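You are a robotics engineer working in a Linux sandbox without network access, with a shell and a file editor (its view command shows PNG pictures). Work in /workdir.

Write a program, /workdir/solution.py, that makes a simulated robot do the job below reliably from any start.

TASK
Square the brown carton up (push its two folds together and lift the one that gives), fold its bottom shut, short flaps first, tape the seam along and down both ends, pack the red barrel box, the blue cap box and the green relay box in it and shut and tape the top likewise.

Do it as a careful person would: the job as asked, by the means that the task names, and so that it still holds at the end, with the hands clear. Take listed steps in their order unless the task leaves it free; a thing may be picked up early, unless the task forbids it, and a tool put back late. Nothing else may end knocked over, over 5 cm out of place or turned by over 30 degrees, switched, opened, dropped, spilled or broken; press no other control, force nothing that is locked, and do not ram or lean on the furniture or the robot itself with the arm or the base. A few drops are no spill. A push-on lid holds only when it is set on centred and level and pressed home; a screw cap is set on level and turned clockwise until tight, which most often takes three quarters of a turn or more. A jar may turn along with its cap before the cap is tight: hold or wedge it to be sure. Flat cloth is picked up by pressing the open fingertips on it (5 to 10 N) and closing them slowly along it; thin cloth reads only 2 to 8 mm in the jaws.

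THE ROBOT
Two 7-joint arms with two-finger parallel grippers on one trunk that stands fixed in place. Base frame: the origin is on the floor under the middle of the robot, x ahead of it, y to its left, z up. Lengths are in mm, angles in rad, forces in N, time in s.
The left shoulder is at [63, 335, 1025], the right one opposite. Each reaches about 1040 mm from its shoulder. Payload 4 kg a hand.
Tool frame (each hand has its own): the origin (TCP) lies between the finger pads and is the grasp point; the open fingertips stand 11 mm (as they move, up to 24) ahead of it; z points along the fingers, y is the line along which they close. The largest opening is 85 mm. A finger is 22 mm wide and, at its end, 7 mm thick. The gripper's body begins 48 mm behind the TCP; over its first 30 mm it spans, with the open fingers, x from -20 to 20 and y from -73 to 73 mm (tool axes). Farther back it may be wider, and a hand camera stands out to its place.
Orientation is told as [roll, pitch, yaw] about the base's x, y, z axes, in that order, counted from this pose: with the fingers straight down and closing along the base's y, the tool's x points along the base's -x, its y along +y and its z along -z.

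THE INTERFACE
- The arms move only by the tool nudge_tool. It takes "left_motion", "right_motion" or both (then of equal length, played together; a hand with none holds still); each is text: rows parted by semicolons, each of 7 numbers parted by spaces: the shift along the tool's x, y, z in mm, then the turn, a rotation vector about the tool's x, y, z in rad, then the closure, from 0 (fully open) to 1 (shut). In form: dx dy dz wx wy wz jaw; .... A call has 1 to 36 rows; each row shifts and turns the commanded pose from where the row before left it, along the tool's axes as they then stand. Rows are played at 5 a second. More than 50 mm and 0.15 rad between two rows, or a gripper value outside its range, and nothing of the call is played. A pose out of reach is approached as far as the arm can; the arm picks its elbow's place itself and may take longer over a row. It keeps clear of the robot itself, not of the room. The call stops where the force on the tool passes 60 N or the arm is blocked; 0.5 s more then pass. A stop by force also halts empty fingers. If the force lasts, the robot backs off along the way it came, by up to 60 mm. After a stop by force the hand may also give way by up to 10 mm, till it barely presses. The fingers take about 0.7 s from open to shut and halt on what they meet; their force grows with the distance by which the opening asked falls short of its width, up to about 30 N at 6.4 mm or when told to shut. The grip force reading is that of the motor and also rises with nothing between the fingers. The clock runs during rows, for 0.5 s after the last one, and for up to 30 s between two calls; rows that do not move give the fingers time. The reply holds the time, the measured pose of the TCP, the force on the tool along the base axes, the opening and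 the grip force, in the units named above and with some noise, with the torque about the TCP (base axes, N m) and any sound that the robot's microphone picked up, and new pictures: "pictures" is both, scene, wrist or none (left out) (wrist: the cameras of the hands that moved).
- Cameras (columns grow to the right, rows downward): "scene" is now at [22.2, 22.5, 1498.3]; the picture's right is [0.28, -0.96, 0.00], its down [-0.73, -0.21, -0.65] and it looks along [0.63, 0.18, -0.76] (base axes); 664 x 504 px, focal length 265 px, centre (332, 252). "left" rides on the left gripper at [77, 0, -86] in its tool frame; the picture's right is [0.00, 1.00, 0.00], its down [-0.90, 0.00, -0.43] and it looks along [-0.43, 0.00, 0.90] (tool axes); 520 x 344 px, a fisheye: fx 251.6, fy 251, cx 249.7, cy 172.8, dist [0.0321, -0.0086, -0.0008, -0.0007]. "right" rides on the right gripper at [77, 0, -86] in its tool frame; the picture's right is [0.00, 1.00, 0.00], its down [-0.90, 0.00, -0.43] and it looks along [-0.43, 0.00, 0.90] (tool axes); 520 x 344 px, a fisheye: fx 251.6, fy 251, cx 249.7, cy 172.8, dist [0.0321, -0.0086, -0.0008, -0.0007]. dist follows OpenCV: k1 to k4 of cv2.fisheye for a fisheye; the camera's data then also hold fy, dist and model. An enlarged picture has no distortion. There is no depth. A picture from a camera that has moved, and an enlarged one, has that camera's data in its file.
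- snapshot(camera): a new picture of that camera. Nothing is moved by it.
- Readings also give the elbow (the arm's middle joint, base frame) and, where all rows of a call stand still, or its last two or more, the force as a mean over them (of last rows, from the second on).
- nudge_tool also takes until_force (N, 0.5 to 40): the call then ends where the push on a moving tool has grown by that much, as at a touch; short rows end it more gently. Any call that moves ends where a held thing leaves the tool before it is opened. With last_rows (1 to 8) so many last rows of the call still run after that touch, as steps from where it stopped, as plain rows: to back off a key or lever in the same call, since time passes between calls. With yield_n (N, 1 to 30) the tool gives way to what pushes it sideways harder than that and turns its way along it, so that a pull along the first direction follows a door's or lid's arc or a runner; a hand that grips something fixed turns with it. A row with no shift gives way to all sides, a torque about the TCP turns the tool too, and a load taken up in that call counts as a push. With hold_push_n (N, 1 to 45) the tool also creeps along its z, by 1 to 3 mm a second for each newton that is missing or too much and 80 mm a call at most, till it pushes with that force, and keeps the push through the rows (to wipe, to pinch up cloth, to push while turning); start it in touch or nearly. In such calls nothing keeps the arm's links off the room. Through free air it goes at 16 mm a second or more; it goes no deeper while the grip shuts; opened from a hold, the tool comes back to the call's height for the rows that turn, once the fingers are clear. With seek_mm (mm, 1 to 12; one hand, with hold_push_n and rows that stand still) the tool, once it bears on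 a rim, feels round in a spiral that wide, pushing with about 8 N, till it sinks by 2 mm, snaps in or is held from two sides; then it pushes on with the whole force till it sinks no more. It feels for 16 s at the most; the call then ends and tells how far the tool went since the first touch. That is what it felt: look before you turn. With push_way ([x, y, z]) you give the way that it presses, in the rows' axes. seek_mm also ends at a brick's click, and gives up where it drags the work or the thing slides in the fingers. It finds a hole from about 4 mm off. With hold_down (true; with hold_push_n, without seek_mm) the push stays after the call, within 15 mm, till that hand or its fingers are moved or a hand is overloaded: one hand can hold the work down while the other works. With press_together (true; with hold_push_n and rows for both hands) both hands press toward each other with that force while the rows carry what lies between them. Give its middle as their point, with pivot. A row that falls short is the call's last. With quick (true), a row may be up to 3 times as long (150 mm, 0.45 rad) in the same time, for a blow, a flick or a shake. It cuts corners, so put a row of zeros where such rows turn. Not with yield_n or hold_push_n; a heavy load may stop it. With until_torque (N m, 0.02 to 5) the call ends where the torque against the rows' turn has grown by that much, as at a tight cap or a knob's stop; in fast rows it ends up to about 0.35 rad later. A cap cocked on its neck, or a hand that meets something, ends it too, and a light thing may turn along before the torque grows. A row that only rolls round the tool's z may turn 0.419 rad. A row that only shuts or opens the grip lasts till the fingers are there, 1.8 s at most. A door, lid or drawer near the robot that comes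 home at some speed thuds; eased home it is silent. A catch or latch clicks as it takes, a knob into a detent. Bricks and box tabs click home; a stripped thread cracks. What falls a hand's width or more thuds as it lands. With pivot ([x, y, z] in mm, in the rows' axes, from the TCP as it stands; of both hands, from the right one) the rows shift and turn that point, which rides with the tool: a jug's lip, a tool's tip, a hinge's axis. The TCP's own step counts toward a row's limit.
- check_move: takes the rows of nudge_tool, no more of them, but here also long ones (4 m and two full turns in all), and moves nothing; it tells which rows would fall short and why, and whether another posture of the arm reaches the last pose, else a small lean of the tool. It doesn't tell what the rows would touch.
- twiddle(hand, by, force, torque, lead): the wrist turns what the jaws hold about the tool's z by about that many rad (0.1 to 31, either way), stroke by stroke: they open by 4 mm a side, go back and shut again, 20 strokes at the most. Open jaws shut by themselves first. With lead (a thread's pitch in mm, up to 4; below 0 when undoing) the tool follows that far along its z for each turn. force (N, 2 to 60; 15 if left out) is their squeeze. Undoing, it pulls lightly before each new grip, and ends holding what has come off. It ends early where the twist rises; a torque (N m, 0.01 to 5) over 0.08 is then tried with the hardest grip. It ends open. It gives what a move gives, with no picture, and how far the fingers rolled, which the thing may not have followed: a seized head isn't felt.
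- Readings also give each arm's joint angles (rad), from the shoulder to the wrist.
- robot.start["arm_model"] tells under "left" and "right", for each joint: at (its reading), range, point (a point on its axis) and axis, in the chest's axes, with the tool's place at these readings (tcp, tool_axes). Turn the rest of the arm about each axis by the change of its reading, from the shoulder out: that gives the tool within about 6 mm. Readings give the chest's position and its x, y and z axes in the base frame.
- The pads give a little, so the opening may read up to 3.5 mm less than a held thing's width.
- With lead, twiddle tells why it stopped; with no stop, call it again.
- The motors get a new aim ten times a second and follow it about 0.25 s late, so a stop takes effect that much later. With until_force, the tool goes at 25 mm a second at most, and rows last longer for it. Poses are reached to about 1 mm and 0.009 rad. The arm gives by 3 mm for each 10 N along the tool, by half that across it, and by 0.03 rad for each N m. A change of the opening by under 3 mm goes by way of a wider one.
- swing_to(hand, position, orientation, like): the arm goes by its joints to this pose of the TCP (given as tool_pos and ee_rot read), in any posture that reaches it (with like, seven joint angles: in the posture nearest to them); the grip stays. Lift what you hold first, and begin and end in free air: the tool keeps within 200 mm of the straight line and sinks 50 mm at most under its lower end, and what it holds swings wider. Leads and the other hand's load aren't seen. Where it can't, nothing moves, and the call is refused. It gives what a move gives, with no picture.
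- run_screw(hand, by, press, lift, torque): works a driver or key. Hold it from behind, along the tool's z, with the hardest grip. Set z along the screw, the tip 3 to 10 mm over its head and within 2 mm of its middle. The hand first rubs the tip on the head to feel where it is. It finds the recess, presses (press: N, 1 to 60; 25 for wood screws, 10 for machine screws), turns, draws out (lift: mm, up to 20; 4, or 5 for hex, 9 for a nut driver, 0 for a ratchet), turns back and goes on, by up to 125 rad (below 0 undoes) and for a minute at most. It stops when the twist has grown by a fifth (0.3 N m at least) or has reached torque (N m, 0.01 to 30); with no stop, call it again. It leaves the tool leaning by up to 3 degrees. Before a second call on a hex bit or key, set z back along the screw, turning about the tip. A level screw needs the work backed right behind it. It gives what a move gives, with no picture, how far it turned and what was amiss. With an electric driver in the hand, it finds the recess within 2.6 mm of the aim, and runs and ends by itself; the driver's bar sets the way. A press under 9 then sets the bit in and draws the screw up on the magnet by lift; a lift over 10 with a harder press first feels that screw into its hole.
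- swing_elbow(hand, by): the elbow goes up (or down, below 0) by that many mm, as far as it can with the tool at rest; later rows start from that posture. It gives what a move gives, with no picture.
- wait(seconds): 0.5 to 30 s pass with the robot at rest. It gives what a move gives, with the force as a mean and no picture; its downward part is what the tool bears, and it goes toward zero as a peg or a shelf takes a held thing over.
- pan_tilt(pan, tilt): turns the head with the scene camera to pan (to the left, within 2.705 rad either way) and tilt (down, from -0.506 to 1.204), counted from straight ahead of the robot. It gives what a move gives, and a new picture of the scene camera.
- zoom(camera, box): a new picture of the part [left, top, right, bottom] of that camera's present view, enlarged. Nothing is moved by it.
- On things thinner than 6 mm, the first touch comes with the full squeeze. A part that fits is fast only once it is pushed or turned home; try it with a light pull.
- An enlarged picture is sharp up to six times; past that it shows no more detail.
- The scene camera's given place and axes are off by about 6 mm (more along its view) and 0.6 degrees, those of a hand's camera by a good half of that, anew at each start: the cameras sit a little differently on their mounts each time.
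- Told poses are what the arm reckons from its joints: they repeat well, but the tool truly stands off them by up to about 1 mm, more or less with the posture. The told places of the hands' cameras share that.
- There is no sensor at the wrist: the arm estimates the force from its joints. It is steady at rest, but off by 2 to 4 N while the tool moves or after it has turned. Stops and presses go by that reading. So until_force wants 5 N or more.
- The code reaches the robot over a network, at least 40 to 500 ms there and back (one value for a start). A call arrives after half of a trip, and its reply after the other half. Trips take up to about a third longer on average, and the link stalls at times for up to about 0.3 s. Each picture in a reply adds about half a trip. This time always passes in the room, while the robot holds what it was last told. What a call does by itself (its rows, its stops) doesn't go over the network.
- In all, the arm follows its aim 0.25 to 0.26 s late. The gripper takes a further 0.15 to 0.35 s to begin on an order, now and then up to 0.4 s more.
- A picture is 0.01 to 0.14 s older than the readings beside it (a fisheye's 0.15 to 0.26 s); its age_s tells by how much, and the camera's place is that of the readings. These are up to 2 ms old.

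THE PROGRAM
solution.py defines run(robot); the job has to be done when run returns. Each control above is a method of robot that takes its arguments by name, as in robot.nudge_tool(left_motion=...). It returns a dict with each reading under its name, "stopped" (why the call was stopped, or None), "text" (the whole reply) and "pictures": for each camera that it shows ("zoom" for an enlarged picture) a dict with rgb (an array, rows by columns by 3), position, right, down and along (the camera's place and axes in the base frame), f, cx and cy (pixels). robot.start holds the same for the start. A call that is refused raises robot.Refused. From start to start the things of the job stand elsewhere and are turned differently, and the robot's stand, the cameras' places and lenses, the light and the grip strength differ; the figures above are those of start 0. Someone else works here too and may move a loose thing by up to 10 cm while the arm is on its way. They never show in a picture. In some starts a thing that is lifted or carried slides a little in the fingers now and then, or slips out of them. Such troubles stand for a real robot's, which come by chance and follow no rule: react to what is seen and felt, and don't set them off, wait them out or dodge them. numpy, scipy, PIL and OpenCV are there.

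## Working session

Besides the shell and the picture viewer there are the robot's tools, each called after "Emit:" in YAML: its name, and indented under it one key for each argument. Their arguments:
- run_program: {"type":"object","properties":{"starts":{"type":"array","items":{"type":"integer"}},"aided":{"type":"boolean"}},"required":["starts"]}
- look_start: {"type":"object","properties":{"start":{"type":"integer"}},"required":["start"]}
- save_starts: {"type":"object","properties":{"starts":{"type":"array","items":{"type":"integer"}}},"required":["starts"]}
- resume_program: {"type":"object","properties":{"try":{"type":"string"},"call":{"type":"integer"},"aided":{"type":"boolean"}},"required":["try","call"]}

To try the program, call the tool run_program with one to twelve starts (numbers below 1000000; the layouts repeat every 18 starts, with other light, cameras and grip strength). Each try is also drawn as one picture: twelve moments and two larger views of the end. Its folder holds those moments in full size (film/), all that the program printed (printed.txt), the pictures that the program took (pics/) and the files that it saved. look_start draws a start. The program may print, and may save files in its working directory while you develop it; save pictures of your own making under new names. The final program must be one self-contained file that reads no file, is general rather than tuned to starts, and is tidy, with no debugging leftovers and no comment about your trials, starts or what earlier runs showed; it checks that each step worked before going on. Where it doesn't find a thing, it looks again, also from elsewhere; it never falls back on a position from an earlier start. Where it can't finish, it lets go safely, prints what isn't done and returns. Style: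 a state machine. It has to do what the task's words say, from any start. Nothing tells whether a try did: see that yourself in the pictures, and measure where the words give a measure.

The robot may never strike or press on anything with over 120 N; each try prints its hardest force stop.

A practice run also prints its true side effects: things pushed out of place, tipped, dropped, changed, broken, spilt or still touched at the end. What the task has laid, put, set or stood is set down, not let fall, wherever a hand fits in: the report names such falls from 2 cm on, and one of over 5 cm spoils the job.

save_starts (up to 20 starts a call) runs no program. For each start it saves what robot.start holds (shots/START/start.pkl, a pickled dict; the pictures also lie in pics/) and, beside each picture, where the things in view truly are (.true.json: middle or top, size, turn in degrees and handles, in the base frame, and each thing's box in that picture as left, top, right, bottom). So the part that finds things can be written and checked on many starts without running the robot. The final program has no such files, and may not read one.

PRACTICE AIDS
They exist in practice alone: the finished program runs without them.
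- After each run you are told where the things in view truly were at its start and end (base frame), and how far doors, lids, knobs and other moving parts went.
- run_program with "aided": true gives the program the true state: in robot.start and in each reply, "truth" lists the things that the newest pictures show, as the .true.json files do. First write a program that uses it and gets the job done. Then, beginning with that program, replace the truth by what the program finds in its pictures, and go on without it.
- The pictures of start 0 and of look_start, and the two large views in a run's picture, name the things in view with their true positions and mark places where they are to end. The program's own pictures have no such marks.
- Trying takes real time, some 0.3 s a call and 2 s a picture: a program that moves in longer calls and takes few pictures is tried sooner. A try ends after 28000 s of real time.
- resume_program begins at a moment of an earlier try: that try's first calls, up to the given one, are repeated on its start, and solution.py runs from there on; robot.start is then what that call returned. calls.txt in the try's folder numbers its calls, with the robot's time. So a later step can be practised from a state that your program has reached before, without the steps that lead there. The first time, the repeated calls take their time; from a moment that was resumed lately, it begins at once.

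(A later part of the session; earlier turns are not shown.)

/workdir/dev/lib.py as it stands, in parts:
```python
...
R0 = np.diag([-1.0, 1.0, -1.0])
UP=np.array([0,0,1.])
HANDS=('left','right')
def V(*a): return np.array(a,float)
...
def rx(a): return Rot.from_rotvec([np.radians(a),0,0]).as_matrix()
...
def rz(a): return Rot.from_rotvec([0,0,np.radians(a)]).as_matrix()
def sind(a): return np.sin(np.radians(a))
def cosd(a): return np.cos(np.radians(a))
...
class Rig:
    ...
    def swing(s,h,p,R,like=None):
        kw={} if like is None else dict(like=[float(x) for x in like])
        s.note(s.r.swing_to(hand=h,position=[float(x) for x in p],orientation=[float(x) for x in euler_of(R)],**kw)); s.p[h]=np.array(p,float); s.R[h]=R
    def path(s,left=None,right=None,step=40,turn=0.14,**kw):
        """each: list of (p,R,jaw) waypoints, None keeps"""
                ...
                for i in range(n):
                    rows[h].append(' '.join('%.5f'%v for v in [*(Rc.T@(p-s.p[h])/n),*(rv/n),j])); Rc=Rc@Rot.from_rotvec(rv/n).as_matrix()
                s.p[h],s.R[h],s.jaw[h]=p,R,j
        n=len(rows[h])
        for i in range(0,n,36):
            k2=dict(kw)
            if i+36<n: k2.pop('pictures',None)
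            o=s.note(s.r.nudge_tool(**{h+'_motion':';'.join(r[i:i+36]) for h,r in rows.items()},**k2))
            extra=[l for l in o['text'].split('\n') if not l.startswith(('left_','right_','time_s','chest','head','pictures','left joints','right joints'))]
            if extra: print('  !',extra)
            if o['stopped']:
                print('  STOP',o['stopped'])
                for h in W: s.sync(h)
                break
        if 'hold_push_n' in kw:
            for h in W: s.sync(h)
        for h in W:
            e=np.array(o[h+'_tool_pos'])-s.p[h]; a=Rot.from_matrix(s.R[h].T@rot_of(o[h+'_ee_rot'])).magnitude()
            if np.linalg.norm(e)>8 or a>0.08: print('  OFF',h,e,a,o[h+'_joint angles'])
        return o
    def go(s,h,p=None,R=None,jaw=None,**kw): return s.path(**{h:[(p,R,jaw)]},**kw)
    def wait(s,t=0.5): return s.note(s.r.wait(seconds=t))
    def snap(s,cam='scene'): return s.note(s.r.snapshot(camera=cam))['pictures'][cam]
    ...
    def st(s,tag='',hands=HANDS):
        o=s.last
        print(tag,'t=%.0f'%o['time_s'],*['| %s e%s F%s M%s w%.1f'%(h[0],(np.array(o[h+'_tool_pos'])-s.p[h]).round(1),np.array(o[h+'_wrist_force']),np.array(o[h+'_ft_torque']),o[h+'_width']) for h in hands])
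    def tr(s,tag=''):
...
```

Emit:
run_program:
  starts: [2]
  aided: true

```text
start 2: the program ran to its end; ended at 71 s after 26 calls; force stops 0; side effects: w carton left is still touched; picture: runs/005_start2/film.png
truly, at the start (base frame, mm): brown carton middle [609.0, 67.0, 742.0], turned -90.0 degrees; red barrel box middle [492.0, 369.0, 755.0], turned 170.0 degrees; brown carton inside top [566.0, 67.0, 818.0], turned -90.0 degrees; blue cap box middle [788.0, 323.0, 758.0], turned -32.0 degrees; green relay box middle [647.0, 330.0, 756.0], turned 145.0 degrees; brown carton back bottom flap middle [521.0, -83.0, 751.0], turned to 0.0 degrees (shut 90.0, open 0.0); brown carton back wall middle [607.0, -83.0, 751.0], turned to 178.0 degrees (shut 90.0, open 0.0); brown carton back top flap middle [694.0, -84.0, 751.0], turned to 0.0 degrees (shut 90.0, open 0.0); brown carton front bottom flap middle [522.0, 67.0, 742.0], turned to 0.0 degrees (shut 90.0, open 0.0); brown carton left bottom flap middle [526.0, 102.0, 748.0], turned to 0.0 degrees (shut 90.0, open 0.0); brown carton left wall middle [609.0, 102.0, 748.0], turned to 2.0 degrees (shut 90.0, open 0.0); brown carton front top flap middle [695.0, 66.0, 742.0], turned to 0.0 degrees (shut 90.0, open 0.0); brown carton left top flap middle [691.0, 101.0, 748.0], turned to 0.0 degrees (shut 90.0, open 0.0); red tape gun middle [609.0, -331.0, 769.0], turned 10.0 degrees; leaflet middle [919.0, 10.0, 873.0], turned -90.0 degrees
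truly, at the end (base frame, mm): brown carton middle [613.0, 218.0, 742.0], turned -91.0 degrees; red barrel box middle [492.0, 369.0, 755.0], turned 170.0 degrees; brown carton inside top [571.0, 218.0, 818.0], turned -91.0 degrees; blue cap box middle [788.0, 323.0, 758.0], turned -32.0 degrees; green relay box middle [642.0, 361.0, 756.0], turned 169.0 degrees; brown carton left wall middle [613.0, 253.0, 748.0], turned to 2.0 degrees (shut 90.0, open 0.0); brown carton front bottom flap middle [527.0, 219.0, 742.0], turned to 0.8 degrees (shut 90.0, open 0.0); brown carton front top flap middle [699.0, 217.0, 742.0], turned to 0.1 degrees (shut 90.0, open 0.0); brown carton left bottom flap middle [531.0, 254.0, 748.0], turned to -0.4 degrees (shut 90.0, open 0.0); brown carton left top flap middle [696.0, 252.0, 748.0], turned to 0.1 degrees (shut 90.0, open 0.0); brown carton back wall middle [611.0, 68.0, 751.0], turned to 178.0 degrees (shut 90.0, open 0.0); brown carton back bottom flap middle [525.0, 69.0, 751.0], turned to 0.3 degrees (shut 90.0, open 0.0); brown carton right wall middle [611.0, 33.0, 744.0], turned to 2.0 degrees (shut 90.0, open 0.0); brown carton back top flap middle [697.0, 67.0, 751.0], turned to 0.4 degrees (shut 90.0, open 0.0); brown carton right bottom flap middle [528.0, 34.0, 744.0], turned to -0.0 degrees (shut 90.0, open 0.0); brown carton right top flap middle [693.0, 32.0, 744.0], turned to -0.0 degrees (shut 90.0, open 0.0)
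truly, parts that move: brown carton back bottom flap turns from 90 (shut) to 0 (open) degrees: 0 at the start, 0 to 0.3 on the way, 0.3 at the end; brown carton back wall turns from 90 (shut) to 0 (open) degrees: 178 at the start, 178 to 178 on the way, 178 at the end; brown carton back top flap turns from 90 (shut) to 0 (open) degrees: 0 at the start, 0 to 0.4 on the way, 0.4 at the end; brown carton front bottom flap turns from 90 (shut) to 0 (open) degrees: 0 at the start, -0.6 to 0.8 on the way, 0.8 at the end; brown carton left bottom flap turns from 90 (shut) to 0 (open) degrees: 0 at the start, -0.4 to 0.9 on the way, -0.4 at the end; brown carton left wall turns from 90 (shut) to 0 (open) degrees: 2 at the start, 2 to 2 on the way, 2 at the end; brown carton front top flap turns from 90 (shut) to 0 (open) degrees: 0 at the start, 0 to 0.1 on the way, 0.1 at the end; brown carton left top flap turns from 90 (shut) to 0 (open) degrees: 0 at the start, 0 to 0.1 on the way, 0.1 at the end
  8. ] M[0.13 0.17 0.02] w57.4 | r e[  0.8 -10.5  -0.2] F[ -0.1 -12.5   0.3] M[-0.43 -0.05  0.16] w55.5
 C[610.0, 107.0, 761.0] y-90 t10 Bb=0 Bt=0 BW=178 Fb=0 Ft=0 Lb=0 Lt=0 LW=2
  OFF right [  2.   -17.82   0.95] 0.026419548630322965 [0.613, 0.927, 0.873, 1.405, -1.056, 1.279, -1.112]
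45 t=41 | l e[ 6.2 11.1 10.2] F[ 0.8 15.1 14.8] M[0.23 0.03 0.06] w59.5 | r e[  2.  -17.8   0.9] F[ -2.  -21.1   1. ] M[-0.09 -0.07  0.  ] w56.1
 C[612.0, 129.0, 767.0] y-91 t13 Bb=0 Bt=0 BW=178 Fb=0 Ft=0 Lb=0 Lt=0 LW=2
  OFF right [  1.5  -10.31   0.41] 0.015652450276662785 [0.67, 0.922, 0.888, 1.367, -1.059, 1.304, -1.187]
60 t=43 | l e[4.5 8.3 6.7] F[ 2.5 11.4 10.1] M[ 0.02  0.26 -0.07] w70.7 | r e[  1.5 -10.3   0.4] F[ -1.8 -11.2   1. ] M[-0.27 -0.31 -0.16] w56.1
 C[611.0, 162.0, 771.0] y-91 t16 Bb=0 Bt=0 BW=178 Fb=0 Ft=0 Lb=0 Lt=0 LW=2
  OFF right [  2.4  -11.95   0.12] 0.01838474421660572 [0.703, 0.918, 0.887, 1.318, -1.047, 1.314, -1.264]
75 t=45 | l e[3.4 8.  5.9] F[ 0.2 11.7  8.8] M[-0.08  0.22 -0.08] w88.0 | r e[  2.4 -12.    0.1] F[ -1.1 -15.7   0.3] M[-0.06 -0.17  0.13] w55.5
 C[611.0, 187.0, 774.0] y-90 t17 Bb=0 Bt=0 BW=178 Fb=0 Ft=0 Lb=0 Lt=0 LW=2
  OFF right [  3.7  -16.71  -1.07] 0.024971697118536546 [0.737, 0.929, 0.881, 1.274, -1.042, 1.314, -1.335]
90 t=46 | l e[ 4.9 11.5  8. ] F[ 0.  16.  12.7] M[-0.23  0.22 -0.24] w88.0 | r e[  3.7 -16.7  -1.1] F[ -0.9 -21.   -1.6] M[ 0.16 -0.23  0.22] w55.5
 C[614.0, 212.0, 775.0] y-91 t18 Bb=0 Bt=0 BW=178 Fb=-0.1 Ft=0 Lb=0.4 Lt=0 LW=2 Rb=-0
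  OFF right [  5.   -23.25  -1.74] 0.03698167078775462 [0.761, 0.949, 0.899, 1.241, -1.049, 1.323, -1.37]
100 t=48 | l e[ 5.3 15.3 10.6] F[-0.1 20.9 15.1] M[-0.15  0.46 -0.56] w88.0 | r e[  5.  -23.2  -1.7] F[  0.1 -25.8  -0.4] M[-0.47 -0.23  0.39] w56.1
 C[614.0, 226.0, 774.0] y-90 t17 Bb=0 Bt=0 BW=178 Fb=-0.6 Ft=0 Lb=0.9 Lt=0 LW=2 Rb=-0
  ! ['stopped in row 4 (left hand): the held thing left the tool; the commanded pose is now the measured one']
  STOP stopped in row 4 (left hand): the held thing left the tool; the commanded pose is now the measured one
 C[613.0, 218.0, 742.0] y-91 t0 Bb=0.3 Bt=0.4 BW=178 Fb=0.8 Ft=0.1 Lb=-0.4 Lt=0.1 LW=2
 C[613.0, 218.0, 742.0] y-91 t0 Bb=0.3 Bt=0.4 BW=178 Fb=0.8 Ft=0.1 Lb=-0.4 Lt=0.1 LW=2
 C[613.0, 218.0, 742.0] y-91 t0 Bb=0.3 Bt=0.4 BW=178 Fb=0.8 Ft=0.1 Lb=-0.4 Lt=0.1 LW=2
 C[613.0, 218.0, 742.0] y-91 t0 Bb=0.3 Bt=0.4 BW=178 Fb=0.8 Ft=0.1 Lb=-0.4 Lt=0.1 LW=2
 C[613.0, 218.0, 742.0] y-91 t0 Bb=0.3 Bt=0.4 BW=178 Fb=0.8 Ft=0.1 Lb=-0.4 Lt=0.1 LW=2
```

```bash
cd /workdir; head -40 runs/005_start2/printed.txt
```

```text
[-0.065, 0.658, -0.136, 1.269, -0.284, 1.22, -1.517] 3.9
[0.483, 0.784, 0.96, 1.307, -0.944, 1.522, -1.07] 15.0
  ! ["stopped in row 15 (left hand): the force on the tool changed by as much as was asked; the commanded pose now lies on the row's line, as far along as the tool got"]
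  STOP stopped in row 15 (left hand): the force on the tool changed by as much as was asked; the commanded pose now lies on the row's line, as far along as the tool got
left [ -0.5 140.2  22.3]
 t=21 | l e[0. 0. 0.] F[-0.5  1.9  1.8] M[-0.11  0.01  0.03] w55.2 | r e[ 0.1  0.6 -0.3] F[-2.5 -0.3  0.2] M[ 0.21 -0.33 -0.29] w55.2
 t=22 | l e[ 0.1 -0.1  0.3] F[-0.9  1.2  0.8] M[-0.07 -0.12  0.  ] w55.2 | r e[ 0.1  0.6 -0.3] F[-3.3  0.4 -0.2] M[ 0.12 -0.43 -0.31] w55.2
  ! ["stopped in row 15 (right hand): the force on the tool changed by as much as was asked; the commanded pose now lies on the row's line, as far along as the tool got"]
  STOP stopped in row 15 (right hand): the force on the tool changed by as much as was asked; the commanded pose now lies on the row's line, as far along as the tool got
right [   0.4 -289.    22.5]
 t=25 | l e[ 0.1 -0.1  0.2] F[-1.   1.   0.1] M[0.   0.07 0.01] w55.2 | r e[0. 0. 0.] F[-0.5  1.3  0.7] M[-0.12 -0.15 -0.05] w55.2
 t=26 | l e[0.1 0.  0.2] F[-0.8  1.4  0.1] M[-0.07  0.02 -0.06] w55.2 | r e[-0.4  0.   0.3] F[ 0.1 -0.2  1.1] M[ 0.06 -0.06 -0.03] w55.2
 t=28 | l e[0.4 0.  0.2] F[ 1.   2.7 -1.1] M[-0.41  0.17  0.01] w55.2 | r e[-0.4  0.   0.1] F[1.5 0.  1.8] M[0.   0.1  0.03] w55.2
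 C[609.0, 67.0, 742.0] y-90 t0 Bb=0 Bt=0 BW=178 Fb=0 Ft=0 Lb=0 Lt=0 LW=2
 t=32 | l e[1.7 4.8 3. ] F[-0.4  7.   3.7] M[ 0.    0.14 -0.28] w56.1 | r e[ 0.9 -7.   0.1] F[-0.4 -8.2 -1.6] M[-0.16 -0.17  0.12] w55.5
 C[608.0, 87.0, 742.0] y-90 t0 Bb=0 Bt=0 BW=178 Fb=0 Ft=0 Lb=0 Lt=0 LW=2
[   0.4 -249.    24.5] [ -0.5 126.2  24.3]
4 t=33 | l e[1.7 4.8 3.1] F[-0.1  7.   3.8] M[-0.02  0.1  -0.21] w56.1 | r e[ 0.5 -6.6 -0.6] F[-1.3 -8.4 -1.7] M[-0.06 -0.27  0.13] w55.5
 C[608.0, 88.0, 743.0] y-90 t1 Bb=0 Bt=0 BW=178 Fb=0 Ft=0 Lb=0 Lt=0 LW=2
6 t=34 | l e[1.8 4.4 3.3] F[-0.1  6.8  4. ] M[ 0.03  0.11 -0.17] w56.1 | r e[ 0.5 -6.7 -0.6] F[-0.9 -8.  -1. ] M[-0.17 -0.24  0.14] w55.5
 C[608.0, 88.0, 745.0] y-90 t1 Bb=0 Bt=0 BW=178 Fb=0 Ft=0 Lb=0 Lt=0 LW=2
10 t=35 | l e[1.9 4.8 3.4] F[-0.5  7.9  4. ] M[-0.13  0.21 -0.12] w56.1 | r e[ 0.4 -6.2 -0.5] F[ 0.6 -7.1 -2.6] M[-0.27 -0.09  0.08] w55.5
 C[608.0, 89.0, 748.0] y-90 t3 Bb=0 Bt=0 BW=178 Fb=0 Ft=0 Lb=0 Lt=0 LW=2
15 t=37 | l e[2.  5.1 3.5] F[-0.4  8.7  4.2] M[-0.08  0.22 -0.21] w56.1 | r e[ 0.2 -7.3 -0.1] F[-0.7 -8.7 -1.3] M[-0.15 -0.09  0.  ] w55.5
 C[608.0, 90.0, 752.0] y-90 t5 Bb=0 Bt=0 BW=178 Fb=0 Ft=0 Lb=0 Lt=0 LW=2
  OFF right [ 0.   -8.25 -0.17] 0.012999988461500826 [0.534, 0.974, 0.855, 1.464, -1.105, 1.246, -0.956]
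20 t=38 | l e[2.1 5.8 3.8] F[-0.5  9.   4.9] M[ 0.02  0.18 -0.29] w56.4 | r e[ 0.  -8.3 -0.2] F[-0.4 -9.2 -0.7] M[-0.35  0.02  0.05] w55.5
 C[608.0, 92.0, 755.0] y-90 t7 Bb=0 Bt=0 BW=178 Fb=0 Ft=0 Lb=0 Lt=0 LW=2
  OFF right [  0.8  -10.47  -0.17] 0.017842729212261172 [0.569, 0.948, 0.866, 1.443, -1.082, 1.264, -1.021]
30 t=39 | l e[3.6 7.  6.6] F[-0.2  9.   8. ] M[0.13 0.17 0.02] w57.4 | r e[  0.8 -10.5  -0.2] F[ -0.1 -12.5   0.3] M[-0.43 -0.05  0.16] w55.5
 C[610.0, 107.0, 761.0] y-90 t10 Bb=0 Bt=0 BW=178 Fb=0 Ft=0 Lb=0 Lt=0 LW=2
  OFF right [  2.   -17.82   0.95] 0.026419548630322965 [0.613, 0.927, 0.873, 1.405, -1.056, 1.279, -1.112]
45 t=41 | l e[ 6.2 11.1 10.2] F[ 0.8 15.1 14.8] M[0.23 0.03 0.06] w59.5 | r e[  2.  -17.8   0.9] F[ -2.  -21.1   1. ] M[-0.09 -0.07  0.  ] w56.1
 C[612.0, 129.0, 767.0] y-91 t13 Bb=0 Bt=0 BW=178 Fb=0 Ft=0 Lb=0 Lt=0 LW=2
  OFF right [  1.5  -10.31   0.41] 0.015652450276662785 [0.67, 0.922, 0.888, 1.367, -1.059, 1.304, -1.187]
60 t=43 | l e[4.5 8.3 6.7] F[ 2.5 11.4 10.1] M[ 0.02  0.26 -0.07] w70.7 | r e[  1.5 -10.3   0.4] F[ -1.8 -11.2   1. ] M[-0.27 -0.31 -0.16] w56.1
 C[611.0, 162.0, 771.0] y-91 t16 Bb=0 Bt=0 BW=178 Fb=0 Ft=0 Lb=0 Lt=0 LW=2
  OFF right [  2.4  -11.95   0.12] 0.01838474421660572 [0.703, 0.918, 0.887, 1.318, -1.047, 1.314, -1.264]
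75 t=45 | l e[3.4 8.  5.9] F[ 0.2 11.7  8.8] M[-0.08  0.22 -0.08] w88.0 | r e[  2.4 -12.    0.1] F[ -1.1 -15.7   0.3] M[-0.06 -0.17  0.13] w55.5
 C[611.0, 187.0, 774.0] y-90 t17 Bb=0 Bt=0 BW=178 Fb=0 Ft=0 Lb=0 Lt=0 LW=2
```

```bash
cd /workdir; sed -i "s/'left joints','right joints'/'left joints','right joints','stopped'/; s/print('  STOP',o\['stopped'\])/print('  STOP',o['stopped'][:70])/; s/np.linalg.norm(e)>8 or a>0.08/np.linalg.norm(e)>8+np.linalg.norm(o[h+'_wrist_force']) or a>0.08/" dev/lib.py
cat > dev/e1.py <<'EOF'
def run(robot):
    g=Rig(robot); T=g.T
    c=V(*T['brown carton']['centre']); c[2]=740; A=rz(T['brown carton']['yaw']+90)
    P=lambda x,y,z: c+A@V(x,y,z)
    RL=A@rz(-90)@R0; RR=A@rz(90)@R0
    g.swing('left',P(0,150,220),RL,[0.3,0.6,0,1.5,0,1.0,-1.9]); print(g.last['left_joint angles'],g.last['time_s'])
    g.swing('right',P(0,-290,220),RR,[0.2,0.6,0,1.5,0,1.0,-1.3]); print(g.last['right_joint angles'],g.last['time_s'])
    g.path([(P(0,128,40),None,0.35)],[(P(0,-280,40),None,0.35)])
    for h in HANDS:
        g.go(h,g.p[h]-50*UP,step=2,until_force=6); print(h,g.p[h]-c); g.st()
        for i in range(3): g.go(h,g.p[h]-3*UP); g.st()
        g.go(h,g.p[h]+10*UP); g.st()
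    g.go('left',g.p['left']+A@V(0,-6,-1),step=5,pictures='scene'); g.st(); g.tr()
    z={h:g.last[h+'_tool_pos'][2] for h in HANDS}
    for i in range(12):
        g.path(*[[(g.p[h]+A@V(0,s*4,z[h]-g.last[h+'_tool_pos'][2]),)] for h,s in zip(HANDS,(-1,1))],step=2); g.st(); g.tr()
        if T['left wall']['now']>3 or abs(g.last['right_wrist_force'][1])>48: break
    g.snap(); g.tr()
EOF
cat dev/lib.py dev/e1.py > solution.py
```

```text
(no output)
```

Emit:
run_program:
  starts: [2]
  aided: true

```text
start 2: the program ran to its end; ended at 51 s after 27 calls; force stops 0; side effects: w carton back is still touched; w carton left is still touched; picture: runs/006_start2/film.png
truly, at the start (base frame, mm): brown carton middle [609.0, 67.0, 742.0], turned -90.0 degrees; red barrel box middle [492.0, 369.0, 755.0], turned 170.0 degrees; brown carton inside top [566.0, 67.0, 818.0], turned -90.0 degrees; blue cap box middle [788.0, 323.0, 758.0], turned -32.0 degrees; green relay box middle [647.0, 330.0, 756.0], turned 145.0 degrees; brown carton back bottom flap middle [521.0, -83.0, 751.0], turned to 0.0 degrees (shut 90.0, open 0.0); brown carton back wall middle [607.0, -83.0, 751.0], turned to 178.0 degrees (shut 90.0, open 0.0); brown carton back top flap middle [694.0, -84.0, 751.0], turned to 0.0 degrees (shut 90.0, open 0.0); brown carton front bottom flap middle [522.0, 67.0, 742.0], turned to 0.0 degrees (shut 90.0, open 0.0); brown carton left bottom flap middle [526.0, 102.0, 748.0], turned to 0.0 degrees (shut 90.0, open 0.0); brown carton left wall middle [609.0, 102.0, 748.0], turned to 2.0 degrees (shut 90.0, open 0.0); brown carton front top flap middle [695.0, 66.0, 742.0], turned to 0.0 degrees (shut 90.0, open 0.0); brown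 carton left top flap middle [691.0, 101.0, 748.0], turned to 0.0 degrees (shut 90.0, open 0.0); red tape gun middle [609.0, -331.0, 769.0], turned 10.0 degrees; leaflet middle [919.0, 10.0, 873.0], turned -90.0 degrees
truly, at the end (base frame, mm): brown carton middle [610.0, 63.0, 742.0], turned -90.0 degrees; red barrel box middle [492.0, 369.0, 755.0], turned 170.0 degrees; brown carton inside top [568.0, 64.0, 818.0], turned -90.0 degrees; blue cap box middle [788.0, 323.0, 758.0], turned -32.0 degrees; green relay box middle [647.0, 330.0, 756.0], turned 145.0 degrees; brown carton left wall middle [610.0, 99.0, 748.0], turned to 2.0 degrees (shut 90.0, open 0.0); brown carton right wall middle [610.0, -122.0, 744.0], turned to 2.0 degrees (shut 90.0, open 0.0); brown carton left bottom flap middle [528.0, 99.0, 748.0], turned to 0.0 degrees (shut 90.0, open 0.0); brown carton right top flap middle [692.0, -122.0, 744.0], turned to -0.0 degrees (shut 90.0, open 0.0); red tape gun middle [609.0, -331.0, 769.0], turned 10.0 degrees; brown carton left top flap middle [693.0, 99.0, 748.0], turned to 0.0 degrees (shut 90.0, open 0.0); brown carton right bottom flap middle [528.0, -121.0, 744.0], turned to 0.0 degrees (shut 90.0, open 0.0); brown carton back wall middle [610.0, -86.0, 751.0], turned to 178.0 degrees (shut 90.0, open 0.0); brown carton back top flap middle [696.0, -86.0, 751.0], turned to 0.0 degrees (shut 90.0, open 0.0); brown carton front bottom flap middle [524.0, 64.0, 742.0], turned to 0.1 degrees (shut 90.0, open 0.0); brown carton back bottom flap middle [524.0, -86.0, 751.0], turned to 0.0 degrees (shut 90.0, open 0.0)
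truly, parts that move: brown carton back bottom flap turns from 90 (shut) to 0 (open) degrees: 0 at the start, 0 to 0 on the way, 0 at the end; brown carton back wall turns from 90 (shut) to 0 (open) degrees: 178 at the start, 178 to 178 on the way, 178 at the end; brown carton back top flap turns from 90 (shut) to 0 (open) degrees: 0 at the start, 0 to 0 on the way, 0 at the end; brown carton front bottom flap turns from 90 (shut) to 0 (open) degrees: 0 at the start, 0 to 0.1 on the way, 0.1 at the end; brown carton left bottom flap turns from 90 (shut) to 0 (open) degrees: 0 at the start, 0 to 0 on the way, 0 at the end; brown carton left wall turns from 90 (shut) to 0 (open) degrees: 2 at the start, 2 to 2 on the way, 2 at the end; brown carton front top flap turns from 90 (shut) to 0 (open) degrees: 0 at the start, 0 to 0 on the way, 0 at the end; brown carton left top flap turns from 90 (shut) to 0 (open) degrees: 0 at the start, 0 to 0 on the way, 0 at the end
06 -0.14] w55.5 | r e[ 0.5 -2.7  0.7] F[ 1.5 -4.3  1.1] M[0.18 0.14 0.05] w55.2
 C[609.0, 63.0, 742.0] y-90 t0 Bb=0 Bt=0 BW=178 Fb=0 Ft=0 Lb=0 Lt=0 LW=2
 t=38 | l e[0.4 6.4 0.6] F[-0.9 10.8  2.2] M[-0.05  0.   -0.29] w55.5 | r e[ 0.7 -6.6  1.3] F[ 1.4 -8.9  1.9] M[0.11 0.16 0.08] w55.2
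 C[609.0, 63.0, 742.0] y-90 t0 Bb=0 Bt=0 BW=178 Fb=0 Ft=0 Lb=0 Lt=0 LW=2
 t=39 | l e[ 0.5 10.2  0.6] F[-2.3 14.   2.8] M[ 0.1  -0.09 -0.4 ] w56.1 | r e[  0.8 -10.5   1.8] F[  1.7 -13.    3.4] M[-0.02  0.2   0.17] w55.2
 C[609.0, 63.0, 742.0] y-90 t0 Bb=0 Bt=0 BW=178 Fb=0 Ft=0 Lb=0 Lt=0 LW=2
 t=40 | l e[ 0.5 14.1  0.7] F[-2.2 18.6  3.9] M[ 0.08  0.03 -0.37] w56.1 | r e[  0.9 -14.4   2.3] F[  0.6 -17.5   3.8] M[-0.08  0.15  0.29] w55.2
 C[609.0, 63.0, 742.0] y-90 t0 Bb=0 Bt=0 BW=178 Fb=0 Ft=0 Lb=0 Lt=0 LW=2
 t=42 | l e[ 0.7 18.2  1. ] F[-3.  23.2  4.6] M[ 0.1  -0.02 -0.42] w56.1 | r e[  1.1 -18.    2.8] F[ -0.8 -22.6   6. ] M[-0.09  0.16  0.4 ] w55.5
 C[609.0, 63.0, 742.0] y-90 t0 Bb=0 Bt=0 BW=178 Fb=0 Ft=0 Lb=0 Lt=0 LW=2
 t=43 | l e[ 0.8 22.1  1.3] F[-3.4 27.1  5.5] M[ 0.12  0.   -0.54] w56.1 | r e[  1.3 -22.    3.3] F[ -0.3 -26.3   5.6] M[-0.09  0.15  0.51] w55.5
 C[609.0, 63.0, 742.0] y-90 t0 Bb=0 Bt=0 BW=178 Fb=0 Ft=0 Lb=0 Lt=0 LW=2
 t=44 | l e[ 1.  26.   1.6] F[-4.4 31.9  7.5] M[ 0.16  0.07 -0.68] w56.4 | r e[  1.6 -25.9   3.7] F[ -1.8 -30.9   8.6] M[-0.13  0.27  0.62] w56.1
 C[609.0, 63.0, 742.0] y-90 t0 Bb=0 Bt=0 BW=178 Fb=0.1 Ft=0 Lb=0 Lt=0 LW=2
 t=46 | l e[ 1.3 29.8  1.8] F[-5.  36.   8.7] M[ 0.36  0.01 -0.75] w56.7 | r e[  1.9 -29.9   4. ] F[ -1.8 -34.6   7.9] M[-0.26  0.19  0.74] w56.1
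 C[609.0, 63.0, 742.0] y-90 t0 Bb=0 Bt=0 BW=178 Fb=0.1 Ft=0 Lb=0 Lt=0 LW=2
 t=47 | l e[ 1.4 33.6  2.1] F[-5.6 37.5  9. ] M[ 0.28 -0.08 -0.48] w56.7 | r e[  2.3 -33.8   4.3] F[ -2.1 -38.    8.2] M[-0.03  0.29  0.57] w56.1
 C[609.0, 63.0, 742.0] y-90 t0 Bb=0 Bt=0 BW=178 Fb=0.1 Ft=0 Lb=0 Lt=0 LW=2
 t=48 | l e[ 1.6 37.4  2.5] F[-5.8 38.1  9.5] M[ 0.29 -0.15 -0.37] w56.7 | r e[  2.4 -37.5   4.8] F[ -2.2 -38.6  10.5] M[-0.05  0.39  0.38] w56.1
 C[610.0, 63.0, 742.0] y-90 t0 Bb=0 Bt=0 BW=178 Fb=0.1 Ft=0 Lb=0 Lt=0 LW=2
  ! ['stops so far: 1']
  STOP stopped in row 3 (left hand): the arm was blocked (hand on something o
 t=50 | l e[0. 0. 0.] F[-1.3  3.1  2. ] M[-0.24 -0.09 -0.09] w55.5 | r e[0. 0. 0.] F[ 0.9 -2.4  1.2] M[ 0.15  0.13 -0.03] w55.2
 C[610.0, 64.0, 742.0] y-90 t0 Bb=0 Bt=0 BW=178 Fb=0.1 Ft=0 Lb=0 Lt=0 LW=2
 C[610.0, 63.0, 742.0] y-90 t0 Bb=0 Bt=0 BW=178 Fb=0.1 Ft=0 Lb=0 Lt=0 LW=2
```

```bash
cd /workdir; head -32 $(ls -d runs/*|tail -1)/printed.txt
```

```text
[0.323, 0.665, 0.234, 1.196, -0.148, 1.299, -1.669] 3.3
[0.368, 0.67, 0.34, 1.201, -0.216, 1.309, -1.606] 16.0
  STOP stopped in row 13 (left hand): the force on the tool changed by as muc
left [  0.2 127.5  19.9]
 t=21 | l e[0. 0. 0.] F[-2.2  0.9  1.5] M[-0.14 -0.36  0.05] w55.2 | r e[-0.3  0.   0.1] F[-2.8  0.9 -0.1] M[ 0.14 -0.47 -0.29] w55.2
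 t=22 | l e[ 0.2 -0.1  2.8] F[-2.9 -0.6  5.6] M[-0.07 -0.31  0.04] w55.5 | r e[-0.4  0.   0.2] F[-3.3  0.8  0. ] M[ 0.12 -0.52 -0.28] w55.2
 t=23 | l e[ 0.6 -0.1  5.6] F[-4.2  0.3  9.7] M[-0.08 -0.05  0.  ] w56.4 | r e[-0.5 -0.1  0.2] F[-3.1  0.6  0.2] M[ 0.15 -0.48 -0.29] w55.2
 t=24 | l e[ 0.8 -0.1  8.5] F[-4.7  1.  14. ] M[-0.14  0.01  0.04] w56.7 | r e[-0.5 -0.1  0.2] F[-3.   1.3  0.7] M[ 0.04 -0.47 -0.28] w55.2
  STOP stopped in row 1 (left hand): the held thing left the tool; the comman
 t=25 | l e[0. 0. 0.] F[-1.4 -0.5 -0.9] M[ 0.22 -0.12 -0.02] w55.2 | r e[-0.3  0.   0. ] F[-3.4  2.   0.8] M[-0.03 -0.53 -0.27] w55.2
  STOP stopped in row 13 (right hand): the force on the tool changed by as mu
right [  -0.2 -279.5   20.1]
 t=28 | l e[ 0.1 -0.1  0. ] F[-2.  -0.5 -1.3] M[ 0.03 -0.32  0.09] w55.2 | r e[0. 0. 0.] F[ 1.  -1.3  2.6] M[0.2  0.04 0.06] w55.2
 t=30 | l e[ 0.  -0.1  0.1] F[-1.9 -0.8 -1.4] M[ 0.13 -0.37  0.08] w55.2 | r e[0.4 0.1 2.9] F[-0.7 -2.7  7.5] M[0.36 0.02 0.04] w55.5
 t=30 | l e[0.  0.  0.2] F[-1.7 -0.6 -1.7] M[ 0.06 -0.41  0.07] w55.2 | r e[0.7 0.  5.6] F[-1.6 -2.9 11.5] M[0.35 0.05 0.04] w56.1
 t=31 | l e[-0.1  0.   0.2] F[-1.8 -0.6 -2. ] M[ 0.09 -0.46  0.06] w55.2 | r e[1.1 0.  8.4] F[-1.8 -3.5 15.7] M[0.37 0.3  0.04] w56.7
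  STOP stopped in row 1 (right hand): the held thing left the tool; the comma
 t=33 | l e[ 0.1 -0.1  0. ] F[-1.8 -0.9 -1.8] M[ 0.06 -0.41 -0.09] w55.2 | r e[0. 0. 0.] F[ 1.2 -0.6  0.2] M[0.14 0.03 0.05] w55.2
 t=34 | l e[1.1 0.  0.8] F[-1.4  1.8  0.6] M[-0.15 -0.26  0.  ] w55.5 | r e[0.  0.  0.1] F[ 2.1 -0.8 -0.2] M[0.2  0.18 0.07] w55.2
 C[609.0, 67.0, 742.0] y-90 t0 Bb=0 Bt=0 BW=178 Fb=0 Ft=0 Lb=0 Lt=0 LW=2
 t=35 | l e[0.3 0.6 0.8] F[-1.1  3.4  1.9] M[-0.26  0.   -0.09] w55.5 | r e[-0.3 -0.2  0.1] F[ 2.2 -1.   0.9] M[0.23 0.17 0.08] w55.2
 C[608.0, 65.0, 742.0] y-90 t0 Bb=0 Bt=0 BW=178 Fb=0 Ft=0 Lb=0 Lt=0 LW=2
 t=36 | l e[0.5 2.6 0.7] F[-0.6  6.   2. ] M[-0.2  -0.06 -0.14] w55.5 | r e[ 0.5 -2.7  0.7] F[ 1.5 -4.3  1.1] M[0.18 0.14 0.05] w55.2
 C[609.0, 63.0, 742.0] y-90 t0 Bb=0 Bt=0 BW=178 Fb=0 Ft=0 Lb=0 Lt=0 LW=2
 t=38 | l e[0.4 6.4 0.6] F[-0.9 10.8  2.2] M[-0.05  0.   -0.29] w55.5 | r e[ 0.7 -6.6  1.3] F[ 1.4 -8.9  1.9] M[0.11 0.16 0.08] w55.2
 C[609.0, 63.0, 742.0] y-90 t0 Bb=0 Bt=0 BW=178 Fb=0 Ft=0 Lb=0 Lt=0 LW=2
 t=39 | l e[ 0.5 10.2  0.6] F[-2.3 14.   2.8] M[ 0.1  -0.09 -0.4 ] w56.1 | r e[  0.8 -10.5   1.8] F[  1.7 -13.    3.4] M[-0.02  0.2   0.17] w55.2
 C[609.0, 63.0, 742.0] y-90 t0 Bb=0 Bt=0 BW=178 Fb=0 Ft=0 Lb=0 Lt=0 LW=2
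 t=40 | l e[ 0.5 14.1  0.7] F[-2.2 18.6  3.9] M[ 0.08  0.03 -0.37] w56.1 | r e[  0.9 -14.4   2.3] F[  0.6 -17.5   3.8] M[-0.08  0.15  0.29] w55.2
 C[609.0, 63.0, 742.0] y-90 t0 Bb=0 Bt=0 BW=178 Fb=0 Ft=0 Lb=0 Lt=0 LW=2
 t=42 | l e[ 0.7 18.2  1. ] F[-3.  23.2  4.6] M[ 0.1  -0.02 -0.42] w56.1 | r e[  1.1 -18.    2.8] F[ -0.8 -22.6   6. ] M[-0.09  0.16  0.4 ] w55.5
 C[609.0, 63.0, 742.0] y-90 t0 Bb=0 Bt=0 BW=178 Fb=0 Ft=0 Lb=0 Lt=0 LW=2
```

```bash
cd /workdir; cat runs/006_start2/calls.txt | tr '\n' ';'
cat > dev/e1.py <<'EOF'
def run(robot):
    g=Rig(robot); T=g.T
    g.jaw={h:0.35 for h in HANDS}
    g.st();g.tr()
    for k in range(6):
        g.go('right',g.p['right']+V(0,0,5),step=1); g.st(); g.tr()
        if T['left wall']['now']>2.5: break
        g.go('right',g.p['right']+V(0,0,-5),step=1)
        g.path(*[[(g.p[h]+V(0,s*4,0),)] for h,s in zip(HANDS,(-1,1))],step=2)
    for k in range(4):
        g.go('right',g.p['right']+V(0,0,8),step=2); g.st(); g.tr()
EOF
cat dev/lib.py dev/e1.py > solution.py
```

```text
1 3.3 s swing_to;2 16.0 s swing_to;3 17.7 s nudge_tool;4 21.0 s nudge_tool;5 22.0 s nudge_tool;6 22.9 s nudge_tool;7 23.9 s nudge_tool;8 25.1 s nudge_tool;9 28.5 s nudge_tool;10 29.5 s nudge_tool;11 30.4 s nudge_tool;12 31.3 s nudge_tool;13 32.6 s nudge_tool;14 33.8 s nudge_tool;15 35.0 s nudge_tool;16 36.2 s nudge_tool;17 37.5 s nudge_tool;18 38.9 s nudge_tool;19 40.2 s nudge_tool;20 41.5 s nudge_tool;21 42.9 s nudge_tool;22 44.2 s nudge_tool;23 45.6 s nudge_tool;24 46.9 s nudge_tool;25 48.2 s nudge_tool;26 50.1 s nudge_tool;27 50.3 s snapshot;
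```

Emit:
resume_program:
  try: "006_start2"
  call: 18
  aided: true

```text
start 2: the program ran to its end; ended at 56 s after 11 calls; force stops 0; side effects: w carton right is still touched; w carton left is still touched; picture: runs/007_start2/film.png
truly, at the start (base frame, mm): brown carton middle [609.0, 67.0, 742.0], turned -90.0 degrees; red barrel box middle [492.0, 369.0, 755.0], turned 170.0 degrees; brown carton inside top [566.0, 67.0, 818.0], turned -90.0 degrees; blue cap box middle [788.0, 323.0, 758.0], turned -32.0 degrees; green relay box middle [647.0, 330.0, 756.0], turned 145.0 degrees; brown carton back bottom flap middle [521.0, -83.0, 751.0], turned to 0.0 degrees (shut 90.0, open 0.0); brown carton back wall middle [607.0, -83.0, 751.0], turned to 178.0 degrees (shut 90.0, open 0.0); brown carton back top flap middle [694.0, -84.0, 751.0], turned to 0.0 degrees (shut 90.0, open 0.0); brown carton front bottom flap middle [522.0, 67.0, 742.0], turned to 0.0 degrees (shut 90.0, open 0.0); brown carton left bottom flap middle [526.0, 102.0, 748.0], turned to 0.0 degrees (shut 90.0, open 0.0); brown carton left wall middle [609.0, 102.0, 748.0], turned to 2.0 degrees (shut 90.0, open 0.0); brown carton front top flap middle [695.0, 66.0, 742.0], turned to 0.0 degrees (shut 90.0, open 0.0); brown carton left top flap middle [691.0, 101.0, 748.0], turned to 0.0 degrees (shut 90.0, open 0.0); red tape gun middle [609.0, -331.0, 769.0], turned 10.0 degrees; leaflet middle [919.0, 10.0, 873.0], turned -90.0 degrees
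truly, at the end (base frame, mm): brown carton middle [609.0, 62.0, 742.0], turned -90.0 degrees; red barrel box middle [492.0, 369.0, 755.0], turned 170.0 degrees; brown carton inside top [567.0, 62.0, 818.0], turned -90.0 degrees; blue cap box middle [788.0, 323.0, 758.0], turned -32.0 degrees; green relay box middle [647.0, 330.0, 756.0], turned 145.0 degrees; brown carton left wall middle [609.0, 101.0, 766.0], turned to 15.9 degrees (shut 90.0, open 0.0); brown carton right wall middle [609.0, -121.0, 762.0], turned to 15.9 degrees (shut 90.0, open 0.0); brown carton left bottom flap middle [527.0, 101.0, 766.0], turned to 0.0 degrees (shut 90.0, open 0.0); brown carton left top flap middle [692.0, 100.0, 766.0], turned to 0.0 degrees (shut 90.0, open 0.0); brown carton right top flap middle [691.0, -121.0, 762.0], turned to -0.0 degrees (shut 90.0, open 0.0); brown carton back wall middle [609.0, -82.0, 787.0], turned to 164.1 degrees (shut 90.0, open 0.0); brown carton right bottom flap middle [526.0, -120.0, 762.0], turned to -0.0 degrees (shut 90.0, open 0.0); red tape gun middle [609.0, -331.0, 769.0], turned 10.0 degrees; brown carton back top flap middle [695.0, -82.0, 787.0], turned to 0.0 degrees (shut 90.0, open 0.0); brown carton front bottom flap middle [523.0, 62.0, 742.0], turned to 0.0 degrees (shut 90.0, open 0.0); brown carton front top flap middle [696.0, 62.0, 742.0], turned to 0.0 degrees (shut 90.0, open 0.0)
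truly, parts that move: brown carton back bottom flap turns from 90 (shut) to 0 (open) degrees: 0 at the start, 0 to 0 on the way, 0 at the end; brown carton back wall turns from 90 (shut) to 0 (open) degrees: 178 at the start, 164.1 to 178 on the way, 164.1 at the end; brown carton back top flap turns from 90 (shut) to 0 (open) degrees: 0 at the start, 0 to 0 on the way, 0 at the end; brown carton front bottom flap turns from 90 (shut) to 0 (open) degrees: 0 at the start, 0 to 0 on the way, 0 at the end; brown carton left bottom flap turns from 90 (shut) to 0 (open) degrees: 0 at the start, 0 to 0 on the way, 0 at the end; brown carton left wall turns from 90 (shut) to 0 (open) degrees: 2 at the start, 2 to 15.9 on the way, 15.9 at the end; brown carton front top flap turns from 90 (shut) to 0 (open) degrees: 0 at the start, 0 to 0 on the way, 0 at the end; brown carton left top flap turns from 90 (shut) to 0 (open) degrees: 0 at the start, 0 to 0 on the way, 0 at the end
 t=39 | l e[0. 0. 0.] F[-2.3 14.   2.8] M[ 0.1  -0.09 -0.4 ] w56.1 | r e[0. 0. 0.] F[  1.7 -13.    3.4] M[-0.02  0.2   0.17] w55.2
 C[609.0, 63.0, 742.0] y-90 t0 Bb=0 Bt=0 BW=178 Fb=0 Ft=0 Lb=0 Lt=0 LW=2
 t=41 | l e[0.2 0.  0. ] F[-2.1 14.   3.2] M[ 0.02 -0.04 -0.3 ] w55.5 | r e[-0.4  0.4 -3. ] F[ -0.5 -13.3  -0.3] M[ 0.05 -0.24  0.1 ] w55.2
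 C[609.0, 63.0, 742.0] y-90 t0 Bb=0 Bt=0 BW=178 Fb=0 Ft=0 Lb=0 Lt=0 LW=2
 t=45 | l e[0.3 3.9 0. ] F[-2.3 18.1  3.9] M[ 0.22 -0.09 -0.46] w56.1 | r e[-0.7 -3.6 -2.9] F[  2.1 -17.8  -0.9] M[0.08 0.19 0.21] w55.2
 C[609.0, 63.0, 742.0] y-90 t0 Bb=0 Bt=0 BW=178 Fb=0 Ft=0 Lb=0 Lt=0 LW=2
 t=50 | l e[0.4 7.8 0. ] F[-2.4 23.2  4.5] M[ 0.16 -0.09 -0.55] w56.1 | r e[ 0.  -7.4 -2.7] F[  0.9 -21.8   0. ] M[-0.03 -0.06  0.4 ] w55.2
 C[609.0, 63.0, 742.0] y-90 t0 Bb=0 Bt=0 BW=177.3 Fb=0 Ft=0 Lb=0 Lt=0 LW=2.7
 t=51 | l e[0.4 7.8 0. ] F[-2.4 23.3  4.3] M[ 0.11 -0.1  -0.62] w56.1 | r e[ 0.1 -7.  -2.3] F[  1.1 -20.9  -0.8] M[-0.05  0.06  0.48] w55.2
 C[609.0, 63.0, 742.0] y-90 t0 Bb=0 Bt=0 BW=174.1 Fb=0 Ft=0 Lb=0 Lt=0 LW=5.9
 t=53 | l e[0.4 7.8 0. ] F[-2.5 23.1  4. ] M[ 0.11 -0.2  -0.61] w56.1 | r e[ 0.1 -5.8 -1.2] F[  2.1 -20.5   1.1] M[-0.07  0.11  0.38] w55.2
 C[609.0, 63.0, 742.0] y-90 t0 Bb=0 Bt=0 BW=170.5 Fb=0 Ft=0 Lb=0 Lt=0 LW=9.5
 t=54 | l e[0.5 7.7 0. ] F[-2.3 22.8  4.3] M[ 0.1  -0.1  -0.54] w56.1 | r e[ 0.  -4.9 -1.7] F[  1.2 -19.3   1. ] M[ 0.01 -0.01  0.32] w55.2
 C[609.0, 63.0, 742.0] y-90 t0 Bb=0 Bt=0 BW=167.6 Fb=0 Ft=0 Lb=0 Lt=0 LW=12.4
 t=56 | l e[0.8 7.1 0.2] F[-2.1 22.2  3.9] M[ 0.1  -0.05 -0.34] w56.1 | r e[ 0.4 -4.  -0.6] F[ -0.1 -17.7   1.3] M[ 0.07 -0.12  0.38] w55.2
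 C[609.0, 62.0, 742.0] y-90 t0 Bb=0 Bt=0 BW=164.1 Fb=0 Ft=0 Lb=0 Lt=0 LW=15.9
```

```bash
cd /workdir
cat > dev/e1.py <<'EOF'
def run(robot):
    g=Rig(robot); T=g.T
    c=V(*T['brown carton']['centre']); c[2]=740; A=rz(T['brown carton']['yaw']+90)
    P=lambda x,y,z: c+A@V(x,y,z)
    RL=A@rz(-90)@R0; RR=A@rz(90)@R0
    g.swing('left',P(0,150,220),RL,[0.3,0.6,0,1.5,0,1.0,-1.9])
    g.swing('right',P(0,-290,220),RR,[0.2,0.6,0,1.5,0,1.0,-1.3])
    g.path([(P(0,128,40),None,0.35),(P(0,128,21),)],[(P(0,-280,40),None,0.35),(P(0,-280,21),)])
    g.path([(P(0,121-20,20),)],[(P(0,-271+20,19),)],step=5); g.st()
    def pose(th,pre,tilt):
        r=P(0,-110-150*cosd(th)-3.2*sind(th)-11+pre,21+150*(sind(th)-sind(2))-np.clip(th-50,0,15))
        Rl=A@rx(-tilt)@rz(-90)@R0
        l=P(0,110+3.2*sind(th)-pre,1+22*sind(tilt))-Rl@V(-11,0,20)
        return (l,Rl),(r,)
    for th,pre,tilt in ((6,20,0),(12,16,0),(20,10,0),(30,5,0),(45,2,0),(60,0,5),(75,0,15),(90,0,30)):
        l,r=pose(th,pre,tilt); g.path([l],[r],step=6); g.st(th); g.tr()
    g.snap(); g.tr()
    for th in (90,96,102):
        l,r=pose(th,0,30); g.path([l],[r],step=10); g.st(th); g.tr()
        g.go('right',g.p['right']+A@V(0,-70,-10),step=10); g.tr('released')
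        g.wait(5); g.tr('5s')
    g.snap(); g.tr()
EOF
cat dev/lib.py dev/e1.py > solution.py
```

```text
(no output)
```

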